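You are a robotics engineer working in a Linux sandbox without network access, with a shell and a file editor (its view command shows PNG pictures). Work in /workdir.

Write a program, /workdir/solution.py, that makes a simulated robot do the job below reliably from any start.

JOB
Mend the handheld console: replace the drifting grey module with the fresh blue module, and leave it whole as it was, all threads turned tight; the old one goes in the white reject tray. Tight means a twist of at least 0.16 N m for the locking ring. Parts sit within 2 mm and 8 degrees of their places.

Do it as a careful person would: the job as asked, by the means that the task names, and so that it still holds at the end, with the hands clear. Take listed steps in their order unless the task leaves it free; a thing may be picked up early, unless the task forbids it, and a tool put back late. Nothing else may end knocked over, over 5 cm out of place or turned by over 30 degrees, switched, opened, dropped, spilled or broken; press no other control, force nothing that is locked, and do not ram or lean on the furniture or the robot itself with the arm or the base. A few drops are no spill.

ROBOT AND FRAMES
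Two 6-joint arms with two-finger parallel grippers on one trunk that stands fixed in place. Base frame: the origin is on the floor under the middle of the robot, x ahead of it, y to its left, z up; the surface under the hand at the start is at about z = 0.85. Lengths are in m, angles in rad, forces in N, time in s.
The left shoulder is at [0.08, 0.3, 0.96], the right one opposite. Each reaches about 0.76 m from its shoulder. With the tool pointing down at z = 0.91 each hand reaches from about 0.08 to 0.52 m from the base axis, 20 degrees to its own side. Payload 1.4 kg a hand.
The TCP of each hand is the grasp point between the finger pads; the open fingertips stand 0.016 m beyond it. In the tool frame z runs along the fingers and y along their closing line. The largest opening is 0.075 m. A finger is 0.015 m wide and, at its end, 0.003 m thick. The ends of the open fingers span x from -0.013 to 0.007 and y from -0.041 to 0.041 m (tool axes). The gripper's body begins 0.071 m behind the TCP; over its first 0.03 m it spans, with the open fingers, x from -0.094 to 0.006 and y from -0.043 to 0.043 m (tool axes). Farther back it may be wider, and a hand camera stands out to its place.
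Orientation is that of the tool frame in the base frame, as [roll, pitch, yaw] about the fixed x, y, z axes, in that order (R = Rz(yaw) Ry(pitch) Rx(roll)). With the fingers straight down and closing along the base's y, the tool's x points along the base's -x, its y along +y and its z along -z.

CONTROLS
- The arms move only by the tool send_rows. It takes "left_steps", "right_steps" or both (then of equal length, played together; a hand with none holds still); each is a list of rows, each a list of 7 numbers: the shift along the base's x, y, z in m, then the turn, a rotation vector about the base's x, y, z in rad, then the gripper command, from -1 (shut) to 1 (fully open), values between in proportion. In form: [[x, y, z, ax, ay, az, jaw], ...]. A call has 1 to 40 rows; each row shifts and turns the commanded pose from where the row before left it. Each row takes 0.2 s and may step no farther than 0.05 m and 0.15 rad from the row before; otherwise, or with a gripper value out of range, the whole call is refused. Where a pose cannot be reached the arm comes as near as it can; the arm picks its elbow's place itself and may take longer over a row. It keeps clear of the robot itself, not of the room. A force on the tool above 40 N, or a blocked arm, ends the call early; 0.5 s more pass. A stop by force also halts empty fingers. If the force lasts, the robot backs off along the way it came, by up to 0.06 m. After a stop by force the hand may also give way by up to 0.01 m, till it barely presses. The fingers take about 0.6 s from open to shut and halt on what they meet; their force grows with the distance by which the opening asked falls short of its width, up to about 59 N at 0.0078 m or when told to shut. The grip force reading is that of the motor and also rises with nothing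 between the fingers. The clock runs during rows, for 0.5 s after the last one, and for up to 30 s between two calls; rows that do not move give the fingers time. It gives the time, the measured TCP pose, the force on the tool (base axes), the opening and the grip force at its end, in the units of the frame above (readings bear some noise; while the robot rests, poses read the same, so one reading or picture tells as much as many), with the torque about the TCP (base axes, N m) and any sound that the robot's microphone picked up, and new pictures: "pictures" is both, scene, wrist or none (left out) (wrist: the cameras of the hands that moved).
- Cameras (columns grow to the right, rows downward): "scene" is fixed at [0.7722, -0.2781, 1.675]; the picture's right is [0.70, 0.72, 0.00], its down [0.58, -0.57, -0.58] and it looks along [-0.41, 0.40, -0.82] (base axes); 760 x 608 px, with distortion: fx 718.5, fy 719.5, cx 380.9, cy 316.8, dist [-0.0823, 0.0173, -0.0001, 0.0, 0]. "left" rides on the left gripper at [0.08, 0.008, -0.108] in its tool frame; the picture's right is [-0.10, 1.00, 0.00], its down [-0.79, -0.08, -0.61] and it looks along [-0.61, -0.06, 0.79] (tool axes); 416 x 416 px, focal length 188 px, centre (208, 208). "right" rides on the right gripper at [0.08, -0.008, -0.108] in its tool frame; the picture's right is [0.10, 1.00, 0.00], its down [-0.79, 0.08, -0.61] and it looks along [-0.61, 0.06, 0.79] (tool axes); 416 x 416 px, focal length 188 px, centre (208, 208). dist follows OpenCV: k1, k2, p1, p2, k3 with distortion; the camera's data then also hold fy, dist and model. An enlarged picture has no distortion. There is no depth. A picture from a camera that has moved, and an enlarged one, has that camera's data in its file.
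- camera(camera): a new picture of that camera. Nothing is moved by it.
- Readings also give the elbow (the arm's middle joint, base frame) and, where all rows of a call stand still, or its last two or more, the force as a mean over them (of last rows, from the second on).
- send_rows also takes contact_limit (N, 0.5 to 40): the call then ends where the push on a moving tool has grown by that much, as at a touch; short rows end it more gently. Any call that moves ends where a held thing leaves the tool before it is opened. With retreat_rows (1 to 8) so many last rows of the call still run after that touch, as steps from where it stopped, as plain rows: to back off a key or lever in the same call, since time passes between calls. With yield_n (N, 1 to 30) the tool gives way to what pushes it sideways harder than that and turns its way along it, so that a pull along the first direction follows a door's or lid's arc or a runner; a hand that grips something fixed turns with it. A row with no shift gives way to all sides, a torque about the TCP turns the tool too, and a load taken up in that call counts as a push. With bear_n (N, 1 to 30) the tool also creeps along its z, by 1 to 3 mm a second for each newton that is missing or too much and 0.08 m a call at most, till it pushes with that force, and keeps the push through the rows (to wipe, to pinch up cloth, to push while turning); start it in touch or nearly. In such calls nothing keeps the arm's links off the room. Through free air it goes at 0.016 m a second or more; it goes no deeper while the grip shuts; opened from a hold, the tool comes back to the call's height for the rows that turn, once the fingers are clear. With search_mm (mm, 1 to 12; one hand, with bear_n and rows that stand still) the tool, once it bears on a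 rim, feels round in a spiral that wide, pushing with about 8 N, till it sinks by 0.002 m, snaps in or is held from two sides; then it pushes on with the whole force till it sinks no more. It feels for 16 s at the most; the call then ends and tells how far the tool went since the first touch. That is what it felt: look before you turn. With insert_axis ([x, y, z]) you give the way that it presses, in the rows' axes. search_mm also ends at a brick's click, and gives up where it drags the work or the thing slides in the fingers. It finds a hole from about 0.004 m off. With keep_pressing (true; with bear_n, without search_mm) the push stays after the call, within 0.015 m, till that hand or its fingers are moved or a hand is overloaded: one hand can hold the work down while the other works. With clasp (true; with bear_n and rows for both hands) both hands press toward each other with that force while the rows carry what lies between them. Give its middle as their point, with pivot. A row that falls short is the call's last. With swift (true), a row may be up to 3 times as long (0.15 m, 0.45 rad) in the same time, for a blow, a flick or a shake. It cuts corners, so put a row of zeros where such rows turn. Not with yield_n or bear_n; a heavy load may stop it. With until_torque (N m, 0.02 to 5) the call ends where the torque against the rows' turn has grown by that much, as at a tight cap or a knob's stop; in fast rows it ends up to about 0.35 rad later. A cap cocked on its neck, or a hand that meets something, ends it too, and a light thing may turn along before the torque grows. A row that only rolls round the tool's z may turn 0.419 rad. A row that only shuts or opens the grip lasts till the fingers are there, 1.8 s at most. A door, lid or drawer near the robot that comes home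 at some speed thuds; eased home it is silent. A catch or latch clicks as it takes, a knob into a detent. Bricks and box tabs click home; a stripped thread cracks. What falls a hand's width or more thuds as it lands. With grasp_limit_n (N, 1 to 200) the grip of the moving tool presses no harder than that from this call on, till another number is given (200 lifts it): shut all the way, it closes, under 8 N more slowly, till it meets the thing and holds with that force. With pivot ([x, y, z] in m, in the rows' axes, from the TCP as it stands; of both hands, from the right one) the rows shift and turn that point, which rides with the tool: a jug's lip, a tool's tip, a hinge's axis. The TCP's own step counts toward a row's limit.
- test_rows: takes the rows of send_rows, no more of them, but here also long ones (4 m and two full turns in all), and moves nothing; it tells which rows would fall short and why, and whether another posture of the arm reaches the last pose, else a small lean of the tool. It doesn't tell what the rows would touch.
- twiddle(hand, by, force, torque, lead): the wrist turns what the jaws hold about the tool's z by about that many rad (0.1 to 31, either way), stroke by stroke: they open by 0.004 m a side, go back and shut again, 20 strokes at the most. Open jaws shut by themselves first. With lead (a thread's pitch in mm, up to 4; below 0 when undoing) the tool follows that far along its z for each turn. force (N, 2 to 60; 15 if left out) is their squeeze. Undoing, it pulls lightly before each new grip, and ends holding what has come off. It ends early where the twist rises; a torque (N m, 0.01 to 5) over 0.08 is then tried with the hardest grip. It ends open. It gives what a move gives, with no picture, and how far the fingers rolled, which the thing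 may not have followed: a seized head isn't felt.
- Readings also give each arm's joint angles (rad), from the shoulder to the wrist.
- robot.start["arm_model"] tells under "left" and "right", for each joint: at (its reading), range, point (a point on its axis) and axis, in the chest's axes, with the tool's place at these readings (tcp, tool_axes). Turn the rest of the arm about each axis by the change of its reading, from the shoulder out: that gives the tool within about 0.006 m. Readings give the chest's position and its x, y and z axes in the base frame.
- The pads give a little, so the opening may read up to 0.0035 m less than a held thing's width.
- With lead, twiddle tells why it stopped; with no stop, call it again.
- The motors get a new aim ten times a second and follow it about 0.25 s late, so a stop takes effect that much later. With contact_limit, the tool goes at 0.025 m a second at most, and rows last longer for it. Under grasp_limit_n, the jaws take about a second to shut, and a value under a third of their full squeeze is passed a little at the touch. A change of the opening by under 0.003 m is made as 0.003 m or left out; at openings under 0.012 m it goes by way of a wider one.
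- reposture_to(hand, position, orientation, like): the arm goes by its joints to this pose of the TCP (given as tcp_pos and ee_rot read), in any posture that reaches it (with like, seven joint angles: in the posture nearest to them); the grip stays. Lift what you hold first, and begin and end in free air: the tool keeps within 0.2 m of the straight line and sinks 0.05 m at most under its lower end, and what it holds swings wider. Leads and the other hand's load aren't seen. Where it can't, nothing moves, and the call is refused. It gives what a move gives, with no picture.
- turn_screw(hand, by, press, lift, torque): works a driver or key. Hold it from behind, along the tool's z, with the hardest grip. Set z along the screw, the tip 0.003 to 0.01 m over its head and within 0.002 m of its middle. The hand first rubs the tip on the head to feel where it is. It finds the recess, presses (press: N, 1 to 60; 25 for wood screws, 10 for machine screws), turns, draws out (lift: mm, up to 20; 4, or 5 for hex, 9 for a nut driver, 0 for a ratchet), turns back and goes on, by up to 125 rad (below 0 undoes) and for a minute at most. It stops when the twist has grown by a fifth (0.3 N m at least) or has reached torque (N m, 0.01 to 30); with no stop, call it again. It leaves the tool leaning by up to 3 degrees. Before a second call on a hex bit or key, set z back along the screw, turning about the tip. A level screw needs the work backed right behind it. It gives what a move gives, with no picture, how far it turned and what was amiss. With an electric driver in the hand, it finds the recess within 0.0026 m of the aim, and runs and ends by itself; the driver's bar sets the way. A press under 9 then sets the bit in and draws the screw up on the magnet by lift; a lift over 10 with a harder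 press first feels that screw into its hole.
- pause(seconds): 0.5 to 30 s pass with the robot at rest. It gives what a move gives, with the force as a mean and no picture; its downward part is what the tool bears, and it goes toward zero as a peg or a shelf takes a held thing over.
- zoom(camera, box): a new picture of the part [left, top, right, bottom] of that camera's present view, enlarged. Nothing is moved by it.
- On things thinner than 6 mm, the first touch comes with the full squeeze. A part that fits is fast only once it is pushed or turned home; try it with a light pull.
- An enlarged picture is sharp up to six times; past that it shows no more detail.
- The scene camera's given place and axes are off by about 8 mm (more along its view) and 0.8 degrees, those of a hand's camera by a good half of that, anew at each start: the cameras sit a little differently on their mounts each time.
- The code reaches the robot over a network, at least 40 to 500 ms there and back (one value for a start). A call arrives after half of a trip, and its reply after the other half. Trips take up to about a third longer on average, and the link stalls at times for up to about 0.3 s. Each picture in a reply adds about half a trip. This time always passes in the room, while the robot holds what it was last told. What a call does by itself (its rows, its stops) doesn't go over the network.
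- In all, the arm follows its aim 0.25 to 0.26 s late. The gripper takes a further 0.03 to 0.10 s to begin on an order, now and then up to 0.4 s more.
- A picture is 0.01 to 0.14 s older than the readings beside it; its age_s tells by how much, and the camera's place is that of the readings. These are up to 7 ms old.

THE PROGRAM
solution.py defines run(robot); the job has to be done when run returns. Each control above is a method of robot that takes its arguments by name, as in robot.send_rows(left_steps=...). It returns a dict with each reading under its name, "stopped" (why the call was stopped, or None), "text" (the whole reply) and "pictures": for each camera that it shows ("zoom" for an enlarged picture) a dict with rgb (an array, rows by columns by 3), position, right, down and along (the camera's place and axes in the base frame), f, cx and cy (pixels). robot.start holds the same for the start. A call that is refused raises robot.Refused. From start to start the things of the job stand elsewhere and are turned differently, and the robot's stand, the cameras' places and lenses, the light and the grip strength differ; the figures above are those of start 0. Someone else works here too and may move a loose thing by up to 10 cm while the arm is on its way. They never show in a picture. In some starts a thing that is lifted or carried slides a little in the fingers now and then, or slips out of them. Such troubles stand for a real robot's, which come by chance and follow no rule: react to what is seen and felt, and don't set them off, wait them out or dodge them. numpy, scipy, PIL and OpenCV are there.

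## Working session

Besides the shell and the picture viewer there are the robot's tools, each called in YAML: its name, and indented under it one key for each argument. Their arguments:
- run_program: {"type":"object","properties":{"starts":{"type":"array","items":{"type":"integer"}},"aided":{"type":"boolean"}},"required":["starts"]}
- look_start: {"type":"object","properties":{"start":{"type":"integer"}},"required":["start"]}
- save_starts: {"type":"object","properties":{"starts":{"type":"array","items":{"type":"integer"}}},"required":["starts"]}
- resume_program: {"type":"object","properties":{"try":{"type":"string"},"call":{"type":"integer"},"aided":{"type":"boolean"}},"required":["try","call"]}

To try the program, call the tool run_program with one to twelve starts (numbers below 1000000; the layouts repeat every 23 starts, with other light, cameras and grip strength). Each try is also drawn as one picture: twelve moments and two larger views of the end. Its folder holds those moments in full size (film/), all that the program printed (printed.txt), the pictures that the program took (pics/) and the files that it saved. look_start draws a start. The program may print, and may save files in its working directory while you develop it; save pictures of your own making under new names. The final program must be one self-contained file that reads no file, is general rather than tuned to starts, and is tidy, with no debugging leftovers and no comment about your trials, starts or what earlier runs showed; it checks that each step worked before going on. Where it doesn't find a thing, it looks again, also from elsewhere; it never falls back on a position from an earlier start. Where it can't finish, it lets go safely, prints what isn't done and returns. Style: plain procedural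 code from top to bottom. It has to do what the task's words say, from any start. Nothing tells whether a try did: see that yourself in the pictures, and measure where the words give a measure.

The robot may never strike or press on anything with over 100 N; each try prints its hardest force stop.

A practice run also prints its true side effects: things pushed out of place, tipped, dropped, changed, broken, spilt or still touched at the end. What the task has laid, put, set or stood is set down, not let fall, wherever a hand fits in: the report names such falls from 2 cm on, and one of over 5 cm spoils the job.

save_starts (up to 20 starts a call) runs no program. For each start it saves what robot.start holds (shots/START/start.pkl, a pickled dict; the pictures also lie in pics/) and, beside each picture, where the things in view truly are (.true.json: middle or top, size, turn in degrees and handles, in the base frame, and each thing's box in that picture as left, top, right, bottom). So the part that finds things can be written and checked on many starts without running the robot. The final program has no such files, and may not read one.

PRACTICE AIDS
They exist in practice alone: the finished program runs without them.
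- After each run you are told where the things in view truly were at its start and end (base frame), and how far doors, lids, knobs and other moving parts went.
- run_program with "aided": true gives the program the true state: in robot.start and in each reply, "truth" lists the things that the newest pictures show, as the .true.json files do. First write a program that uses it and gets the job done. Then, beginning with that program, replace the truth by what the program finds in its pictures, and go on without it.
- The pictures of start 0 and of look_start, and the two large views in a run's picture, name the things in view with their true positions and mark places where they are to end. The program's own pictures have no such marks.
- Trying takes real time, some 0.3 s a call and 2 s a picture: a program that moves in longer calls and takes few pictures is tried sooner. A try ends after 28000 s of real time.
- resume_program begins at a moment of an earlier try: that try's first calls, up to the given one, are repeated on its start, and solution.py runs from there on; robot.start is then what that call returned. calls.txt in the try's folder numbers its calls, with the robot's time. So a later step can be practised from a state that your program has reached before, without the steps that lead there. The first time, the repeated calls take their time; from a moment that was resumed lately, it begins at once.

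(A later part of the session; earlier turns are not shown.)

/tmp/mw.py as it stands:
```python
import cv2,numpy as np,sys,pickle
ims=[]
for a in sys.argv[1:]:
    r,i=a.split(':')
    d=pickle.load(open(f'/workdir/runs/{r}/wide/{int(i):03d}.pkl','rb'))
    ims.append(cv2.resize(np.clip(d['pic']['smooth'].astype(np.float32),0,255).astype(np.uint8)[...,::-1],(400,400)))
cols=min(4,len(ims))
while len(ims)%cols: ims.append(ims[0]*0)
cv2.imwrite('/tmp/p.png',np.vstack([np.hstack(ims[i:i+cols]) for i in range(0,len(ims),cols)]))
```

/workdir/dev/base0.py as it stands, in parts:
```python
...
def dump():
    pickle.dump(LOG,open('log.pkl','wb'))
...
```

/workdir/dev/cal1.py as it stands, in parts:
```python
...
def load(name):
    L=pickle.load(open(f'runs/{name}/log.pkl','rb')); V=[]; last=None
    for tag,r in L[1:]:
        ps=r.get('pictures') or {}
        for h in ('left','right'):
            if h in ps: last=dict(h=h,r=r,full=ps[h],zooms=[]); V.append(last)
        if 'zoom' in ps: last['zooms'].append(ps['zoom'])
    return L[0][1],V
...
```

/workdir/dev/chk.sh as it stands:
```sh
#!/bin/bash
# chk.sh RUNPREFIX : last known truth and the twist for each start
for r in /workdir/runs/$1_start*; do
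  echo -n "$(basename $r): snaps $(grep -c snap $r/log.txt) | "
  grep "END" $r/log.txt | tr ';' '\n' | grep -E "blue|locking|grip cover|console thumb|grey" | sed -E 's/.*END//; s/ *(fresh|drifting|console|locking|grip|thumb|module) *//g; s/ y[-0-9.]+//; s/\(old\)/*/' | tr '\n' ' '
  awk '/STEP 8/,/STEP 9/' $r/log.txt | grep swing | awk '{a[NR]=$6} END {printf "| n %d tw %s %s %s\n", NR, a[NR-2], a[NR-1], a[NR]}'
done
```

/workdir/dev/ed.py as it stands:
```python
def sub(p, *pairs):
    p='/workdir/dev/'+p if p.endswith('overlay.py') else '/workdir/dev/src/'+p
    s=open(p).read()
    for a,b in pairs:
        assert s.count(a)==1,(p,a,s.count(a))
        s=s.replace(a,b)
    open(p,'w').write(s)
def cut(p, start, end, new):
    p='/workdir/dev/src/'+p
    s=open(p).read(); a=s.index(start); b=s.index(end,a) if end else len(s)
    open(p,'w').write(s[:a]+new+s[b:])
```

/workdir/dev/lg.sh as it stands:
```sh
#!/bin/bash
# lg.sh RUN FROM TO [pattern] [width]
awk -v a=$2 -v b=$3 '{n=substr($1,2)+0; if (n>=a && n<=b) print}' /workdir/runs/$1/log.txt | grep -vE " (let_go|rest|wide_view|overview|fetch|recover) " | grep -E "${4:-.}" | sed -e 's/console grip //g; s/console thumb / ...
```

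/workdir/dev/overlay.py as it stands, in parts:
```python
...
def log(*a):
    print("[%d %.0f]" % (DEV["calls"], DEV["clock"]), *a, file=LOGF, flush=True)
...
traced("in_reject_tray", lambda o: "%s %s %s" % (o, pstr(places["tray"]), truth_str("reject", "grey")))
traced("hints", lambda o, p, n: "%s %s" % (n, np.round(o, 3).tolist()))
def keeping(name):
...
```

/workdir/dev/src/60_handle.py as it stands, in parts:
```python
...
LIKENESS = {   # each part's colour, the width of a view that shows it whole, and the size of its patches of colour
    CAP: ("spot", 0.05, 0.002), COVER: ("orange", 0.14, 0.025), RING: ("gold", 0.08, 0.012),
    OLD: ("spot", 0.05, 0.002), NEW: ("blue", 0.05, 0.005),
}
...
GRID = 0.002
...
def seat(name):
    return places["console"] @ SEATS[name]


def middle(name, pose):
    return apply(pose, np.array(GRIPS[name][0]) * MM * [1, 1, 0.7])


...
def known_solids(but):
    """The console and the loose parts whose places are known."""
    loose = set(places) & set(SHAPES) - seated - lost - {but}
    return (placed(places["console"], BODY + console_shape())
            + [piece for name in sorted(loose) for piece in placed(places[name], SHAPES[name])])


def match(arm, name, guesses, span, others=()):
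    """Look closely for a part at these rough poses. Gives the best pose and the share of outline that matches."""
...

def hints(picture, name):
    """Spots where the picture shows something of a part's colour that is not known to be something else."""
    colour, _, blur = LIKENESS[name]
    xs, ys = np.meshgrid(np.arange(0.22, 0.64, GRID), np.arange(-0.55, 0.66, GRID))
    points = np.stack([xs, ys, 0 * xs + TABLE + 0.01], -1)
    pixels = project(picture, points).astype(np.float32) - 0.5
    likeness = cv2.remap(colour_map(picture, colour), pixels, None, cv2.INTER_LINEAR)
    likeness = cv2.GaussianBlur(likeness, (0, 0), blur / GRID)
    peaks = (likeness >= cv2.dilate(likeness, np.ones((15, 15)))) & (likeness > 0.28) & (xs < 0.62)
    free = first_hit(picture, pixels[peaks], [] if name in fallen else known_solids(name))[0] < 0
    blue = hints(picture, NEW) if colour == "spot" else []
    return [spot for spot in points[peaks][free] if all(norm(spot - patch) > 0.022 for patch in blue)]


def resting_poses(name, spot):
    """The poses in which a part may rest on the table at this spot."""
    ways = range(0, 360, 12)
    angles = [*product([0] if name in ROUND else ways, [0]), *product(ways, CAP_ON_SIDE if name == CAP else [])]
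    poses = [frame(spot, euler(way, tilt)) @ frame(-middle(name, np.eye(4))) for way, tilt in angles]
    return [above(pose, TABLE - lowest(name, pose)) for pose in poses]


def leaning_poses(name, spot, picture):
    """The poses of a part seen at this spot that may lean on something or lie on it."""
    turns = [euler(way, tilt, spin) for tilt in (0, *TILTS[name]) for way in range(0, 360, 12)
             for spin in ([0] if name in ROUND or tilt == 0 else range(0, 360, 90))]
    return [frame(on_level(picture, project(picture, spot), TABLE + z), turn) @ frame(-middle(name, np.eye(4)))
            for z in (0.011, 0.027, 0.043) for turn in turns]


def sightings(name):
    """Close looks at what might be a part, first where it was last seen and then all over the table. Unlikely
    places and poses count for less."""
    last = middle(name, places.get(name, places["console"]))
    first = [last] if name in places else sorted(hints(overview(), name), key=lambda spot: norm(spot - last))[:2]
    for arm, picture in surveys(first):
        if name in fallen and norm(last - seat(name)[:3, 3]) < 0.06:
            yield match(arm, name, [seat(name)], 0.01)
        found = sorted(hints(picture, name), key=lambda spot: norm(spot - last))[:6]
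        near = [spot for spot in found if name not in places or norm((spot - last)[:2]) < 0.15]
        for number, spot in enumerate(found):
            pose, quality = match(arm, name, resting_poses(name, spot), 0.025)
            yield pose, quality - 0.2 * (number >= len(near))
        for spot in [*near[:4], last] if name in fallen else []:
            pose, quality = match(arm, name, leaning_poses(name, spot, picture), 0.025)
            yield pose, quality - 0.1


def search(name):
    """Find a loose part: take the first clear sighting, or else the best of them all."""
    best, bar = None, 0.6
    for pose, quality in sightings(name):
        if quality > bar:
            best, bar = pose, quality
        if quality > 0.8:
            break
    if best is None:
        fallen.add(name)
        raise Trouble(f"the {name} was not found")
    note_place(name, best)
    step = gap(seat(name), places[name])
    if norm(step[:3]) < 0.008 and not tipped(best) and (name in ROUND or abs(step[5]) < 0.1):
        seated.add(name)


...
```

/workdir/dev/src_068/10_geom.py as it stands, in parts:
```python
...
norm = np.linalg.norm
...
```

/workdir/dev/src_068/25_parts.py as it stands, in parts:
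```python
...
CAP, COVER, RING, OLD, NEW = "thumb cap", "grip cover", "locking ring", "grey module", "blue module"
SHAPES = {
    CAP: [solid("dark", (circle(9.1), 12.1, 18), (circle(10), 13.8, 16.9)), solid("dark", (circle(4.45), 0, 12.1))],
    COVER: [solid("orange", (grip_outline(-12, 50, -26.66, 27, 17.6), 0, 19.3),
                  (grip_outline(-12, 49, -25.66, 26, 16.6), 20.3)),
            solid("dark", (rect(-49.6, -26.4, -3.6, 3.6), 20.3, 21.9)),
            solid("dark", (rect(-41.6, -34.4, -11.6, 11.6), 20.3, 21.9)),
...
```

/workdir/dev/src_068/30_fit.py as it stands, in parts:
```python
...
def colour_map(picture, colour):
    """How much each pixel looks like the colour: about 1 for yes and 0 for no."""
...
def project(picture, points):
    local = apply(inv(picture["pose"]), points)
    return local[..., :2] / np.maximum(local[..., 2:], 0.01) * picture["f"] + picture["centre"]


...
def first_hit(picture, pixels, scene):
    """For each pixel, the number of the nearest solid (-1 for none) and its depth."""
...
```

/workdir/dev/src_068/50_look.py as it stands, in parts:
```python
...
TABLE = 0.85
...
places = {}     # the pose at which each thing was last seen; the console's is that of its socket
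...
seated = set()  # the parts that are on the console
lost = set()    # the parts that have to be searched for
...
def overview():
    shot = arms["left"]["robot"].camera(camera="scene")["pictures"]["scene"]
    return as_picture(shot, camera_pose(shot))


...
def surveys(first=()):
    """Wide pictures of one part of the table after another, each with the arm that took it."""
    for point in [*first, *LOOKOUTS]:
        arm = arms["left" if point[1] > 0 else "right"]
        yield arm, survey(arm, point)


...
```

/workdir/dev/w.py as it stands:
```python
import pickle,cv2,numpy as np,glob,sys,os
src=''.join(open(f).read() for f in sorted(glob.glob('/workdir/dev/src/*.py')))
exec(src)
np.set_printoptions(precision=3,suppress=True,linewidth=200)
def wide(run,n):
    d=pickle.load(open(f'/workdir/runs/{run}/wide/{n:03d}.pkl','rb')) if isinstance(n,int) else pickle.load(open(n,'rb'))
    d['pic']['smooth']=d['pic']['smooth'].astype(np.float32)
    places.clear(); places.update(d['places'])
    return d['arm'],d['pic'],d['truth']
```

```bash
cd /workdir && dev/chk.sh 072 | cut -c1-200; python3 - <<'E'
import glob,re,numpy as np
rows=[]
for f in glob.glob('runs/072_*/log.txt'):
    L=open(f).read().split('\n')
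    for a,b in zip(L,L[1:]):
        m=re.search(r'rec#\d+ greymodule q=([\d.]+)',a); n=re.search(r'fit#\d+ bluemodule q=([\d.]+)',b)
        if m and n: rows.append((float(m[1]),float(n[1])))
r=np.array(rows); g=r[r[:,0]>0.65]
print(len(r),len(g),'grey q',np.percentile(g[:,0],[0,5,50,100]),'blue q',np.percentile(g[:,1],[0,50,95,100]),'diff',np.sort(g[:,0]-g[:,1])[:6])
E
dev/lg.sh 072_start125 150 215 "rec#|note_place|TROUBLE|hints|search" 170 | head -50
```

```text
072_start125: snaps 3 | blue[480, 161, 875] t0* cover [468, 162, 874] t0* cap [480, 162, 887] t0* ring [480, 162, 872] t0* grey[460, -129, 865] t0* | n 64 tw 0.29 0.39 0.36
072_start127: snaps 3 | blue[476, 62, 875] t0* cover [464, 63, 874] t0* cap [476, 63, 887] t0* ring [476, 63, 872] t0* grey[461, -234, 865] t0* | n 72 tw 0.13 0.23 0.77
072_start128: snaps 3 | blue[480, 162, 875] t0* cover [468, 163, 874] t0* cap [480, 163, 887] t0* ring [480, 163, 872] t0* grey[460, -135, 865] t0* | n 67 tw 0.32 0.34 0.36
072_start129: snaps 3 | blue[428, 111, 875] t0* cover [416, 112, 874] t0* cap [428, 112, 887] t0* ring [428, 112, 872] t0* grey[412, -185, 865] t0* | n 69 tw 0.32 0.33 0.42
072_start130: snaps 3 | blue[429, 60, 875] t0* cover [416, 62, 874] t0* cap [428, 61, 887] t0* ring [428, 61, 872] t0* grey[411, -235, 865] t0* | n 63 tw 0.35 0.33 0.37
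072_start131: snaps 3 | blue[429, 111, 875] t0* cover [417, 112, 874] t0* cap [429, 112, 887] t0* ring [429, 112, 872] t0* grey[411, -186, 865] t0* | n 67 tw 0.28 0.33 0.41
072_start132: snaps 3 | blue[481, 111, 875] t0* cover [469, 113, 874] t0* cap [481, 112, 887] t0* ring [481, 112, 872] t0* grey[461, -185, 865] t0* | n 66 tw 0.33 0.33 0.36
072_start133: snaps 3 | blue[478, 160, 875] t0* cover [466, 161, 874] t0* cap [478, 161, 887] t0* ring [478, 161, 872] t0* grey[460, -135, 865] t0* | n 71 tw 0.35 0.33 0.49
072_start134: snaps 3 | blue[481, 161, 875] t0* cover [469, 163, 874] t0* cap [481, 162, 887] t0* ring [481, 162, 872] t0* grey[459, -134, 865] t0* | n 65 tw 0.29 0.33 0.39
072_start138: snaps 3 | blue[429, 111, 875] t0* cover [417, 112, 874] t0* cap [429, 112, 887] t0* ring [429, 112, 872] t0* grey[409, -186, 865] t0* | n 73 tw 0.35 0.31 0.50
072_start139: snaps 3 | blue[478, 111, 875] t0* cover [466, 112, 874] t0* cap [478, 112, 887] t0* ring [478, 112, 872] t0* grey[460, -185, 865] t0* | n 67 tw 0.34 0.36 0.38
072_start140: snaps 3 | blue[478, 110, 875] t0* cover [466, 111, 874] t0* cap [478, 111, 887] t0* ring [478, 111, 872] t0* grey[461, -184, 865] t0* | n 68 tw 0.33 0.35 0.36
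62 62 grey q [0.88   0.8905 0.92   0.96  ] blue q [0.17 0.22 0.28 0.55] diff [0.4  0.58 0.62 0.62 0.64 0.64]
[156 344] rec#33 greymodule q=0.92 (451.4 -126.4 853.3 | -0.3 0.1 1.3) d(0.5 6.6 -0.7 | -0.3 0.1 1.2)
[156 344] note_place grey module (451.4 -126.4 853.3 | -0.3 0.1 1.3) | blue module [448, 319, 865] y-92.0 t0; grey module [460, -129, 865] y-89.0 t0
[159 348] rec#35 greymodule q=0.96 (452.1 -126.8 852.7 | 0.1 0.1 1.6) d(0.7 -0.4 -0.6 | 0.1 0.1 0.3)
[159 348] note_place grey module (452.1 -126.8 852.7 | 0.1 0.1 1.6) | blue module [448, 319, 865] y-92.0 t0; grey module [460, -129, 865] y-89.0 t0
[160 348] hints blue module [[0.454, 0.308, 0.86]]
[162 352] hints blue module []
[165 358] hints blue module []
[167 362] hints blue module []
[169 366] hints blue module []
[171 369] hints blue module []
[174 376] hints blue module []
[176 379] hints blue module []
[178 383] hints blue module []
[180 387] hints blue module []
[183 394] hints blue module []
[183 394] !! TROUBLE in search : the blue module was not found | blue module [448, 319, 865] y-92.0 t0; cover [471, 479, 860] y-90.0 t0; cap [501, 378, 859] y-72.0 t0; co
[187 400] hints blue module [[0.454, 0.31, 0.86]]
[190 403] rec#37 bluemodule q=0.12 (481.1 157.6 863.3 | 2.7 1.7 -1.3) d(7.3 -5.6 -0.5 | 2.7 1.6 -1.7)
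[190 403] hints blue module []
[191 403] rec#38 bluemodule q=0.24 (501.3 153.6 862.6 | 179.3 80.7 36.2) d(15.7 1.1 12.1 | 115.4 38.4 -98.0)
[194 427] rec#39 bluemodule q=0.16 (471.3 167.7 864.2 | 2.1 -1.1 0.8) d(-2.5 4.5 0.5 | 2.1 -1.0 0.5)
[194 427] hints blue module []
[195 427] rec#40 bluemodule q=0.24 (438.6 161.2 890.1 | -68.9 -4.5 -94.2) d(-49.7 -3.7 39.6 | -55.5 53.3 -84.1)
[198 450] rec#41 bluemodule q=0.16 (479.9 159.2 864.0 | -1.7 0.3 0.2) d(6.1 -4.0 0.3 | -1.7 0.3 -0.1)
[198 450] hints blue module []
[199 450] rec#42 bluemodule q=0.26 (446.9 209.8 893.3 | -164.4 82.0 67.2) d(-41.2 56.7 42.8 | 103.5 52.3 -92.1)
[202 471] rec#43 bluemodule q=0.14 (476.3 155.7 863.4 | -1.2 -6.2 -0.1) d(2.4 -7.5 -0.3 | -1.2 -6.2 -0.4)
[202 471] hints blue module []
[203 471] rec#44 bluemodule q=0.31 (456.8 166.1 889.4 | -79.8 5.0 -88.3) d(-23.6 2.7 38.9 | -58.7 63.3 -69.2)
[206 492] rec#45 bluemodule q=0.11 (463.3 146.1 863.7 | 3.2 0.4 1.6) d(-10.6 -17.1 -0.0 | 3.2 0.4 1.3)
[206 492] hints blue module []
[207 492] rec#46 bluemodule q=0.25 (475.6 168.8 850.4 | -1.3 -1.6 -177.5) d(-12.7 -17.7 -0.1 | -2.6 2.0 -177.4)
[211 518] rec#47 bluemodule q=0.13 (475.9 158.3 862.6 | -8.9 0.7 -2.0) d(2.0 -4.9 -1.1 | -8.9 0.8 -2.2)
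[211 518] hints blue module []
[212 518] rec#48 bluemodule q=0.35 (455.8 141.9 873.6 | -3.8 -71.8 123.5) d(-24.3 -42.5 23.1 | 73.0 -43.6 102.0)
[215 540] rec#49 bluemodule q=0.11 (477.8 163.2 863.8 | 0.4 -0.5 0.9) d(4.0 -0.0 0.1 | 0.4 -0.5 0.6)
[215 540] hints blue module [[0.432, 0.332, 0.86]]
```

```bash
cd /workdir && python3 /tmp/mw.py 072_start125:162 072_start125:167 072_start125:215 072_start125:160 && dev/lg.sh 072_start125 215 235 "rec#|note_place|TROUBLE|hints|search|see_in" 150 | head -20; dev/lg.sh 072_start133 138 175 "rec#|note_place|TROUBLE|search|see_in|set_down|>>" 170 | head -24
```

```text
[142 287] see_in_hand True r pads [377.9 2.9 879.9] w 17.8 F -1.4 part (377.1 4.5 865.2 | -0.3 0.1 1.1) hold (0.8 -1.7 14.7 | 0.5 -13.9 -0.9) | blue module [383, 72, 861]
[143 291] >> stopped in row 18 (right hand): the held thing left the tool; the commanded pose is now the measured one stopped in row 18 (right hand): the held thing left 
[143 291] !! TROUBLE in carry : stopped in row 18 (right hand): the held thing left the tool; the commanded pose is now the measured one | blue module [383, 72, 861] y85.
[153 304] rec#32 greymodule q=0.93 (447.7 -130.3 853.3 | -0.3 0.1 10.5) d(7.7 7.7 3.3 | -0.3 0.1 10.5)
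[153 304] note_place grey module (447.7 -130.3 853.3 | -0.3 0.1 10.5) | blue module [383, 72, 861] y85.0 t0; grey module [448, -132, 865] y-80.0 t0
[153 304] search ['grey module'] None
[155 308] rec#34 greymodule q=0.92 (447.4 -129.2 854.0 | -0.2 -0.0 10.8) d(-0.3 1.1 0.7 | -0.2 -0.1 0.3)
[155 308] note_place grey module (447.4 -129.2 854.0 | -0.2 -0.0 10.8) | blue module [383, 72, 861] y85.0 t0; grey module [448, -132, 865] y-80.0 t0
[160 314] see_in_hand True r pads [ 446.7 -129.2 882.3] w 17.8 F -0.1 part (446.1 -127.7 866.4 | -0.5 0.1 10.9) hold (0.3 -1.7 15.8 | 0.5 -14.0 -0.3) | blue module [383, 
[162 317] see_in_hand True r pads [ 457. -134.9 882.6] w 17.8 F -1.2 part (456.7 -133.2 866.7 | -0.1 0.1 0.2) hold (0.2 -1.7 15.9 | 0.4 -14.1 -0.3) | blue module [383, 72
[166 323] rec#38 greymodule q=0.94 (459.1 -132.7 853.9 | -0.4 0.0 0.1) d(-0.1 0.1 -0.1 | -0.4 0.0 0.1)
[166 323] note_place grey module (459.1 -132.7 853.9 | -0.4 0.0 0.1) | blue module [383, 72, 861] y85.0 t0; grey module [460, -135, 865] y-90.0 t0
[166 323] set_down (458.8 -133.6 854.0 | 0.0 0.0 0.0)
[169 326] rec#40 greymodule q=0.92 (459.2 -132.8 853.6 | -0.1 -0.0 0.2) d(0.2 -0.1 -0.3 | -0.1 -0.0 0.1)
[169 326] note_place grey module (459.2 -132.8 853.6 | -0.1 -0.0 0.2) | blue module [383, 72, 861] y85.0 t0; grey module [460, -135, 865] y-90.0 t0
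[174 333] rec#42 bluemodule q=0.94 (381.3 71.1 852.3 | 0.4 -0.1 175.4) d(9.3 1.1 2.3 | 0.1 0.6 175.4)
[174 333] note_place blue module (381.3 71.1 852.3 | 0.4 -0.1 175.4) | blue module [383, 72, 861] y85.0 t0; grey module [460, -135, 865] y-90.0 t0
[174 333] search ['blue module'] NoneTraceback (most recent call last):
  File "/tmp/mw.py", line 5, in <module>
    d=pickle.load(open(f'/workdir/runs/{r}/wide/{int(i):03d}.pkl','rb'))
                  ~~~~^^^^^^^^^^^^^^^^^^^^^^^^^^^^^^^^^^^^^^^^^^^^^^^^^
FileNotFoundError: [Errno 2] No such file or directory: '/workdir/runs/072_start125/wide/215.pkl'
```

View /tmp/p.png

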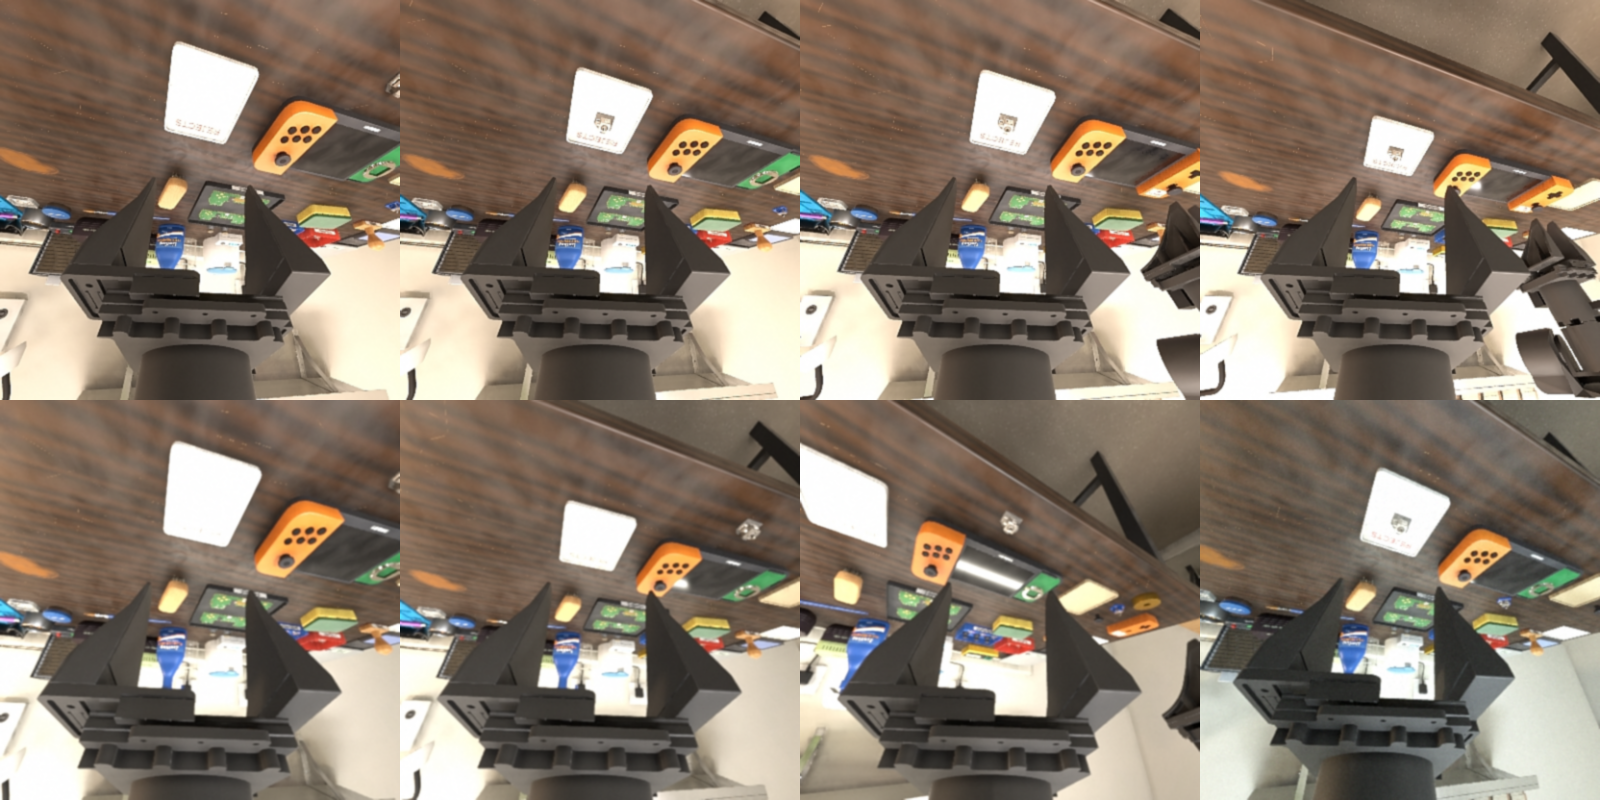

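```bash
cd /workdir && ls runs/072_start125/wide/*.pkl | xargs -n1 basename | tr '\n' ' '; python3 /tmp/mw.py 072_start125:162 072_start125:167 072_start125:214 072_start125:160; dev/lg.sh 072_start125 215 235 "rec#|note_place|TROUBLE|hints|search|see_in" 150 | head -12
cat > /tmp/t6.py <<'E'
exec(open("/workdir/dev/w.py").read())
# peak of the blurred blue likeness at the true blue module, and the highest peak elsewhere, for wide pictures
res=[]
xs, ys = np.meshgrid(np.arange(0.22, 0.62, GRID), np.arange(-0.55, 0.66, GRID))
points = np.stack([xs, ys, 0 * xs + TABLE + 0.01], -1)
for run in sorted(glob.glob("/workdir/runs/0[67]*")):
    if int(run.split("/")[-1][:3]) < 66: continue
    for f in sorted(glob.glob(run+"/wide/*.pkl")):
        d=pickle.load(open(f,"rb"))
        T={t["name"]:t for t in d["truth"] or [] if "centre" in t}
        if "fresh blue module" not in T or "console" not in d["places"] or T["fresh blue module"]["centre"][2]>0.87: continue
        pic=d["pic"]; pic["smooth"]=pic["smooth"].astype(np.float32)
        c=np.array(T["fresh blue module"]["centre"])
        dist=norm(pic["pose"][:3,3]-c)
        if d["arm"] is not None and dist>0.26: continue
        px=project(pic,c)
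        if d["arm"] is not None and not (15<px[0]<400 and 15<px[1]<175): continue
        pixels = project(pic, points).astype(np.float32) - 0.5
        like = cv2.GaussianBlur(cv2.remap(colour_map(pic, "blue"), pixels, None, cv2.INTER_LINEAR), (0, 0), 0.005 / GRID)
        near=norm(points[...,:2]-c[:2],axis=2)<0.045
        res.append((f[14:-4],d["arm"] is None,like[near].max(),like[~near].max(),c[2]))
for scene in (False,True):
    a=np.array([r[2:] for r in res if r[1]==scene]); print(scene,len(a),np.percentile(a[:,0],[0,1,5,25,50]),np.percentile(a[:,1],[25,50,75,90,99]))
    print([(r[0],round(float(r[2]),2),round(float(r[3]),2)) for r in res if r[1]==scene and r[2]<0.33][:14])
E
python3 /tmp/t6.py
```

```text
003.pkl 005.pkl 032.pkl 050.pkl 063.pkl 120.pkl 143.pkl 158.pkl 160.pkl 162.pkl 165.pkl 167.pkl 169.pkl 171.pkl 174.pkl 176.pkl 178.pkl 180.pkl 183.pkl 187.pkl 189.pkl 193.pkl 197.pkl 201.pkl 205.pkl 210.pkl 214.pkl 378.pkl [215 540] rec#49 bluemodule q=0.11 (477.8 163.2 863.8 | 0.4 -0.5 0.9) d(4.0 -0.0 0.1 | 0.4 -0.5 0.6)
[215 540] hints blue module [[0.432, 0.332, 0.86]]
[216 540] rec#50 bluemodule q=0.91 (438.3 325.7 853.5 | 0.3 0.1 -2.1) d(6.3 -6.3 3.5 | 0.3 0.1 -2.1)
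[216 540] note_place blue module (438.3 325.7 853.5 | 0.3 0.1 -2.1) | blue module [448, 319, 865] y-92.0 t0; grey module [460, -129, 865] y-89.0 t0; 
[216 540] search ['blue module'] None
[218 546] rec#51 bluemodule q=0.90 (437.0 324.5 854.1 | 0.7 -0.2 -1.7) d(-1.3 -1.2 0.6 | 0.7 -0.2 0.3)
[218 546] note_place blue module (437.0 324.5 854.1 | 0.7 -0.2 -1.7) | blue module [448, 319, 865] y-92.0 t0; grey module [460, -129, 865] y-89.0 t0; 
[223 553] rec#53 bluemodule q=0.86 (443.6 325.4 869.9 | -1.1 -4.3 -6.1) d(2.7 0.4 0.3 | 0.6 20.0 -4.4)
[223 553] see_in_hand True l pads [436.5 325.3 883.6] w 18.1 F -0.2 part (443.6 325.4 869.9 | -1.1 -4.3 -6.1) hold (-5.9 -1.2 14.2 | 1.2 -10.1 4.0) | 
[230 568] see_in_hand True l pads [467.3 162.2 909.6] w 18.1 F -1.0 part (473.4 163.3 895.4 | -0.3 -0.6 0.1) hold (-5.9 -1.2 14.3 | 1.6 -9.7 4.0) | bl
False 121 [0.251 0.264 0.275 0.368 0.531] [0.    0.    0.012 0.058 0.145]
[('066_start75/wide/122', 0.25, 0.0), ('066_start75/wide/165', 0.31, 0.0), ('066_start79/wide/032', 0.31, 0.0), ('066_start79/wide/161', 0.28, 0.0), ('066_start79/wide/175', 0.32, 0.0), ('066_start81/wide/113', 0.31, 0.0), ('066_start81/wide/155', 0.33, 0.0), ('068_start102/wide/165', 0.32, 0.0), ('068_start104/wide/112', 0.28, 0.0), ('068_start106/wide/142', 0.26, 0.0), ('068_start106/wide/157', 0.3, 0.0), ('068_start106/wide/161', 0.33, 0.0), ('068_start98/wide/120', 0.28, 0.0), ('070_start121/wide/120', 0.27, 0.0)]
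True 64 [-0.094 -0.006  0.169  0.389  0.562] [0.    0.    0.066 0.435 0.664]
[('066_start77/wide/160', 0.32, 0.0), ('066_start84/wide/151', 0.05, 0.06), ('067_start95/wide/160', 0.27, 0.01), ('068_start102/wide/151', 0.23, 0.0), ('070_start111/wide/159', 0.16, 0.0), ('070_start123/wide/236', 0.31, 0.0), ('070_start124/wide/164', 0.1, 0.0), ('071_start123/wide/031', 0.3, 0.0), ('072_start129/wide/151', -0.09, 0.0)]
```

View /tmp/p.png

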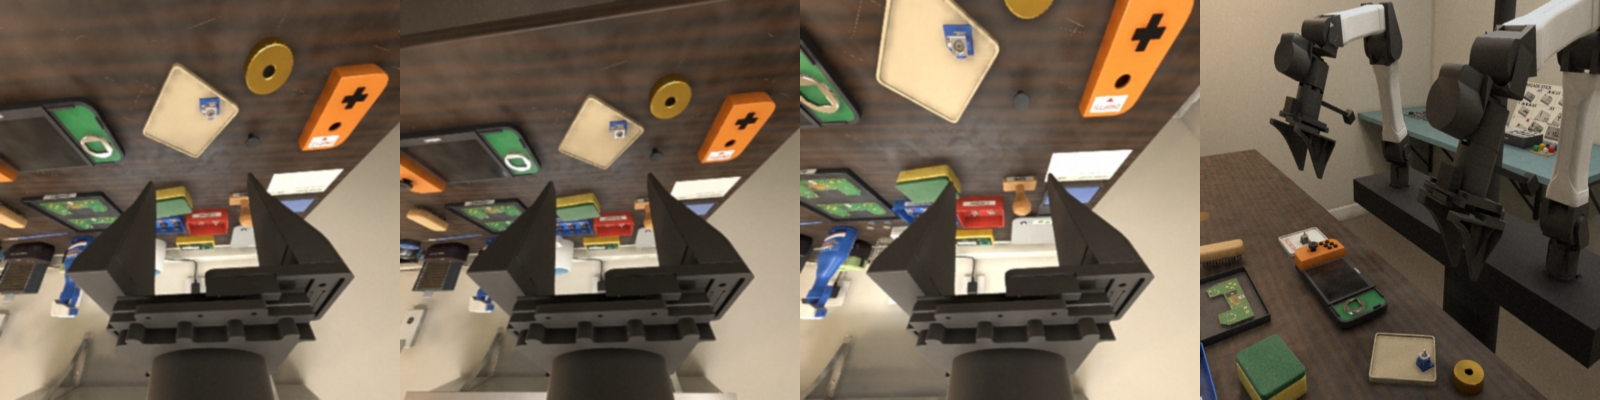

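```bash
cd /workdir && cat > /tmp/t7.py <<'E'
exec(open("/workdir/dev/w.py").read())
import collections
TR={CAP:"console thumb cap",COVER:"console grip cover",RING:"locking ring",OLD:"drifting grey module",NEW:"fresh blue module"}
res=collections.defaultdict(list)
xs, ys = np.meshgrid(np.arange(0.22, 0.64, GRID), np.arange(-0.55, 0.66, GRID))
points = np.stack([xs, ys, 0 * xs + TABLE + 0.01], -1)
for run in sorted(glob.glob("/workdir/runs/0[67]*")):
    if int(run.split("/")[-1][:3]) < 61: continue
    last=None
    for f in sorted(glob.glob(run+"/wide/*.pkl")):
        d=pickle.load(open(f,"rb"))
        if d["arm"] is None or "console" not in d["places"]: continue
        T={t["name"]:t for t in d["truth"] or [] if "centre" in t}
        pic=d["pic"]; pic["smooth"]=pic["smooth"].astype(np.float32)
        pixels = project(pic, points).astype(np.float32) - 0.5
        for name,tn in TR.items():
            if tn in T and T[tn]["centre"][2]<0.868: c=np.array(T[tn]["centre"])
            else: continue
            px=project(pic,c)
            if norm(pic["pose"][:3,3]-c)>0.27 or not (25<px[0]<390 and 25<px[1]<175): continue
            colour,_,blur=LIKENESS[name]
            like = cv2.GaussianBlur(cv2.remap(colour_map(pic, colour), pixels, None, cv2.INTER_LINEAR), (0, 0), blur / GRID)
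            peaks=(like >= cv2.dilate(like, np.ones((15, 15))))&(xs<0.62)
            near=norm(points[...,:2]-c[:2],axis=2)<0.03
            close=norm(points[...,:2]-c[:2],axis=2)<0.15
            res[name].append((like[near].max(),*[(peaks&~near&close&(like>t)).sum() for t in (0.28,0.2,0.12)]))
for name,a in res.items():
    a=np.array(a); print(name,len(a),"true",np.percentile(a[:,0],[0,1,5,25,50]),"other peaks within 15 cm (mean,max)",a[:,1:].mean(0),a[:,1:].max(0))
E
python3 /tmp/t7.py
```

```text
thumb cap 26 true [0.157 0.16  0.177 0.368 0.817] other peaks within 15 cm (mean,max) [ 2.192  4.077 11.308] [ 8. 11. 23.]
blue module 159 true [0.208 0.224 0.271 0.39  0.544] other peaks within 15 cm (mean,max) [0.    0.    0.013] [0. 0. 1.]
grey module 195 true [0.223 0.239 0.293 0.469 0.786] other peaks within 15 cm (mean,max) [ 5.585  8.133 17.882] [ 9. 13. 28.]
locking ring 22 true [0.539 0.543 0.559 0.584 0.596] other peaks within 15 cm (mean,max) [1.818 1.955 3.455] [3. 3. 5.]
grip cover 9 true [0.497 0.504 0.534 0.646 0.66 ] other peaks within 15 cm (mean,max) [0.111 0.111 0.222] [1. 1. 1.]
```

```bash
cd /workdir && cat > /tmp/t8.py <<'E'
exec(open("/workdir/dev/w.py").read())
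import collections
TR={CAP:"console thumb cap",OLD:"drifting grey module"}
xs, ys = np.meshgrid(np.arange(0.22, 0.64, GRID), np.arange(-0.55, 0.66, GRID))
points = np.stack([xs, ys, 0 * xs + TABLE + 0.01], -1)
data=[]
for run in sorted(glob.glob("/workdir/runs/0[567]*")):
    if int(run.split("/")[-1][:3]) < 53: continue
    n=collections.Counter()
    for f in sorted(glob.glob(run+"/wide/*.pkl")):
        d=pickle.load(open(f,"rb"))
        if d["arm"] is None or "console" not in d["places"]: continue
        T={t["name"]:t for t in d["truth"] or [] if "centre" in t}
        pic=d["pic"]; pic["smooth"]=pic["smooth"].astype(np.float32)
        places.clear(); places.update(d["places"]); seated.clear(); lost.clear()
        seated.update(k for k in SHAPES if (k in places and norm(places[k][:2,3]-places["console"][:2,3])<0.01))
        for name,tn in TR.items():
            if tn in T and T[tn]["centre"][2]<(0.863 if name==OLD else 0.868) and n[name]<4: c=np.array(T[tn]["centre"])
            elif name==CAP and tn not in T and CAP in places and CAP not in seated and int(f[-7:-4])<150 and n[name]<4: c=middle(CAP,places[CAP])
            else: continue
            px=project(pic,c)
            if norm(pic["pose"][:3,3]-c)>0.27 or not (25<px[0]<390 and 25<px[1]<175): continue
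            n[name]+=1
            pixels = project(pic, points).astype(np.float32) - 0.5
            like = cv2.GaussianBlur(cv2.remap(colour_map(pic, "spot"), pixels, None, cv2.INTER_LINEAR), (0, 0), 1)
            peaks=(like >= cv2.dilate(like, np.ones((15, 15))))&(xs<0.62)&(like>0.08)
            free = first_hit(pic, pixels[peaks], known_solids(name))[0] < 0
            data.append((name,f[14:-4],c,points[peaks][free],like[peaks][free]))
pickle.dump(data,open("/tmp/peaks.pkl","wb"))
E
python3 /tmp/t8.py; cat > /tmp/t9.py <<'E'
import pickle,numpy as np
norm=np.linalg.norm
data=pickle.load(open("/tmp/peaks.pkl","rb")); rng=np.random.default_rng(0)
for name in ("thumb cap","grey module"):
    D=[d for d in data if d[0]==name]
    best=np.array([max([0,*l[norm(p[:,:2]-c[:2],axis=1)<0.028]]) for _,_,c,p,l in D]); print(name,len(D),np.percentile(best,[0,1,5,10,25,50]).round(2))
    for thr,k,cap in ((0.28,0,1),(0.2,0,1),(0.12,0,1),(0.12,0.2,0.5),(0.12,0.3,0.5),(0.12,0.5,0.4),(0.12,0.2,1),(0.1,0.3,0.6),(0.15,0.3,0.5)):
        ranks=[]
        for _,_,c,p,l in D:
            for t in range(10):
                a=rng.uniform(0,6.28); last=c[:2]+rng.uniform(0.03,0.1)*np.array([np.cos(a),np.sin(a)])
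                m=l>thr; o=np.argsort(norm(p[m][:,:2]-last,axis=1)-k*np.minimum(l[m],cap))
                hit=np.nonzero(norm(p[m][o][:,:2]-c[:2],axis=1)<0.028)[0]
                ranks.append(hit[0] if len(hit) else 99)
        r=np.array(ranks); print("  ",thr,k,cap,"top1 %.2f top3 %.2f top6 %.3f"%((r<1).mean(),(r<3).mean(),(r<6).mean()))
E
python3 /tmp/t9.py
```

```text
thumb cap 98 [0.   0.08 0.19 0.31 0.44 0.72]
   0.28 0 1 top1 0.63 top3 0.89 top6 0.898
   0.2 0 1 top1 0.46 top3 0.90 top6 0.939
   0.12 0 1 top1 0.20 top3 0.53 top6 0.892
   0.12 0.2 0.5 top1 0.66 top3 0.92 top6 0.970
   0.12 0.3 0.5 top1 0.73 top3 0.93 top6 0.966
   0.12 0.5 0.4 top1 0.74 top3 0.94 top6 0.964
   0.12 0.2 1 top1 0.72 top3 0.93 top6 0.968
   0.1 0.3 0.6 top1 0.73 top3 0.93 top6 0.963
   0.15 0.3 0.5 top1 0.73 top3 0.95 top6 0.970
grey module 44 [0.22 0.23 0.24 0.25 0.28 0.35]
   0.28 0 1 top1 0.61 top3 0.75 top6 0.750
   0.2 0 1 top1 0.69 top3 0.99 top6 1.000
   0.12 0 1 top1 0.46 top3 0.82 top6 0.975
   0.12 0.2 0.5 top1 0.62 top3 0.90 top6 0.973
   0.12 0.3 0.5 top1 0.67 top3 0.93 top6 0.984
   0.12 0.5 0.4 top1 0.69 top3 0.94 top6 0.998
   0.12 0.2 1 top1 0.53 top3 0.81 top6 0.957
   0.1 0.3 0.6 top1 0.61 top3 0.90 top6 0.957
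   0.15 0.3 0.5 top1 0.66 top3 0.94 top6 0.986
```

```bash
cd /workdir && python3 - <<'E'
import sys; sys.path.insert(0,'dev')
from ed import *
cut('60_handle.py','def hints(picture, name):','def resting_poses','''def hints(picture, name, last):
    """Spots where the picture shows something of a part's colour that is not known to be something else. Those that
    are clear and near its last place come first."""
    colour, _, blur = LIKENESS[name]
    xs, ys = np.meshgrid(np.arange(0.22, 0.64, GRID), np.arange(-0.55, 0.66, GRID))
    points = np.stack([xs, ys, 0 * xs + TABLE + 0.01], -1)
    pixels = project(picture, points).astype(np.float32) - 0.5
    likeness = cv2.remap(colour_map(picture, colour), pixels, None, cv2.INTER_LINEAR)
    likeness = cv2.GaussianBlur(likeness, (0, 0), blur / GRID)
    peaks = (likeness >= cv2.dilate(likeness, np.ones((15, 15)))) & (likeness > 0.15) & (xs < 0.62)
    peaks[peaks] = first_hit(picture, pixels[peaks], [] if name in fallen else known_solids(name))[0] < 0
    return points[peaks][np.argsort(norm(points[peaks] - last, axis=1) - 0.4 * np.minimum(likeness[peaks], 0.4))]


''')
cut('60_handle.py','def sightings(name):','def search(name):','''def sightings(name):
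    """Close looks at what might be a part, first where it was last seen and then all over the table. Unlikely
    places and poses count for less."""
    last = middle(name, places.get(name, places["console"]))
    for arm, picture in surveys([last] if name in places else hints(overview(), name, last)[:2]):
        if name in fallen and norm(last - seat(name)[:3, 3]) < 0.06:
            yield match(arm, name, [seat(name)], 0.01)
        found = hints(picture, name, last)[:6]
        near = (norm((found - last)[:, :2], axis=1) < 0.15) | (name not in places)
        for spot, likely in zip(found, near):
            pose, quality = match(arm, name, resting_poses(name, spot), 0.025)
            yield pose, quality - (0 if likely else 0.2)
        for spot in [*found[near][:4], last] if name in fallen else []:
            pose, quality = match(arm, name, leaning_poses(name, spot, picture), 0.025)
            yield pose, quality - 0.1


''')
sub('overlay.py',('lambda o, p, n: "%s %s" % (n, np.round(o, 3).tolist())','lambda o, p, n, l: "%s %s" % (n, np.round(o[:6, :2], 3).tolist())'))
E
cat > /tmp/t10.py <<'E'
exec(open("/workdir/dev/w.py").read())
for n in (160,162,167,174,176):
    arm,pic,truth=wide("072_start125",n); seated.clear()
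    h=hints(pic,NEW,middle(NEW,places["console"])); print(n,h.shape,h[:3,:2].tolist())
    last=middle(NEW,places["console"]); found=h[:6]; near=(norm((found - last)[:, :2], axis=1) < 0.15) | (NEW not in places); print(near,[*found[near][:4], last][-1])
E
python3 /tmp/t10.py; cat dev/drop.py | head -60
```

```text
160 (1, 3) [[0.4540000000000002, 0.3080000000000007]]
[ True] [0.474 0.163 0.874]
162 (1, 3) [[0.42800000000000016, 0.32000000000000073]]
[ True] [0.474 0.163 0.874]
167 (1, 3) [[0.42600000000000016, 0.32400000000000073]]
[ True] [0.474 0.163 0.874]
174 (0, 3) []
[] [0.474 0.163 0.874]
176 (1, 3) [[0.43200000000000016, 0.33000000000000074]]
[ True] [0.474 0.163 0.874]
# ======== forced drops ========
import random
DROPS = {}      # step -> share of the first carry (None: random)
_carry = carry
def carry(arm, pose):
    step = DEV.get("step")
    if step in DROPS and (step < 6 or norm(pose[:2, 3] - carried(arm)[:2, 3]) > 0.02):
        share = DROPS.pop(step)
        DEV["drop"] = (RNG.random() if share is None else share, arm)
    return _carry(arm, pose)
_getattr = Spy.__getattr__
def spy_attr(self, name):
    call = _getattr(self, name)
    if name != "send_rows": return call
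    def dropping(**kw):
        key = list(kw)[0]
        if not DEV.get("drop") or key != DEV["drop"][1]["name"] + "_steps": return call(**kw)
        share, arm = DEV.pop("drop")
        rows = [list(r) for r in kw[key]]
        k = min(int(share * len(rows)), len(rows) - 1)
        rows = rows[:k + 1] + [[0.0] * 7, [0.0] * 7]
        for r in rows[max(k - 1, 0):]: r[6] = float(min(1, 2 * (max(arm["width"], 0.02) + 0.012) / WIDEST - 1))
        call(**{key: rows})
        r = call(**{key: [[0.0] * 6 + [-1.0]] * 2, "pictures": "scene"})
        log("FORCED DROP", arm["holds"], "row", k, "of", len(kw[key]), [(t["name"], t["centre"], t["yaw"], t["tilt"]) for t in r["truth"] if t["name"].endswith(arm["holds"]) and not t["name"].startswith("new")])
        DEV["troubles"].append(str([(arm["holds"], round(share, 2), [round(1e3 * v) for v in t["centre"]], t["tilt"]) for t in r["truth"] if t["name"].endswith(arm["holds"]) and not t["name"].startswith("new")]))
        r["stopped"] = "dropped"
        return r
    return dropping
Spy.__getattr__ = spy_attr
_run2 = run
def run(robot):
    global RNG
    RNG = random.Random(int(robot.start["pictures"]["scene"]["rgb"].sum()) + SEED)
    _run2(robot)
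SEED = 0
```

```bash
cd /workdir; ls; ls dev dev/src; cat dev/build.sh; wc -l dev/src/*.py
```

```text
__pycache__
dev
pics
runs
shots
solution.py
start0
dev:
a1.py
a3.py
a4.py
base0.py
base1.py
build.sh
cal1.py
cal10.py
cal11.py
cal12.py
cal2.pkl
cal2.py
cal3.py
cal4.py
cal5.py
cal6.py
cal7.py
cal8.pkl
cal8.py
cal9.py
chk.sh
drop.py
e1.py
e2.py
e3.py
e4.py
e5.py
e6.py
ed.py
f1.py
f2.py
fit.py
fm.py
full.py
kin.py
lab.py
lg.sh
mont.py
mounts.pkl
ortho.py
overlay.py
overlay_v1.py
plot.py
q1.py
q2.py
r1.py
src
src_042
src_048
src_053
src_059
src_061
src_065
src_066
src_067
src_068
src_v1
tab.py
vis0.py
w.py
x1.py
x10.py
x11.py
x12.py
x13.py
x14.py
x2.py
x2_head.txt
x3.py
x4.py
x5.py
x6.py
x7.py
x8.py
x9.py
xlib.py
y1.py
z1.py
z2.py
z3.py
z4.py

dev/src:
10_geom.py
20_solids.py
25_parts.py
30_fit.py
40_arm.py
50_look.py
60_handle.py
70_parts.py
80_run.py
#!/bin/bash
# usage: build.sh [experiment.py]   (none: final program)
cd /workdir
if [ -z "$1" ]; then cat dev/src/*.py > solution.py; else cat dev/src/*.py dev/overlay.py "$@" > solution.py; fi
python3 -m py_compile solution.py && wc -l solution.py
   83 dev/src/10_geom.py
   38 dev/src/20_solids.py
   55 dev/src/25_parts.py
  228 dev/src/30_fit.py
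  230 dev/src/40_arm.py
  276 dev/src/50_look.py
  470 dev/src/60_handle.py
  211 dev/src/70_parts.py
   64 dev/src/80_run.py
 1655 total
```

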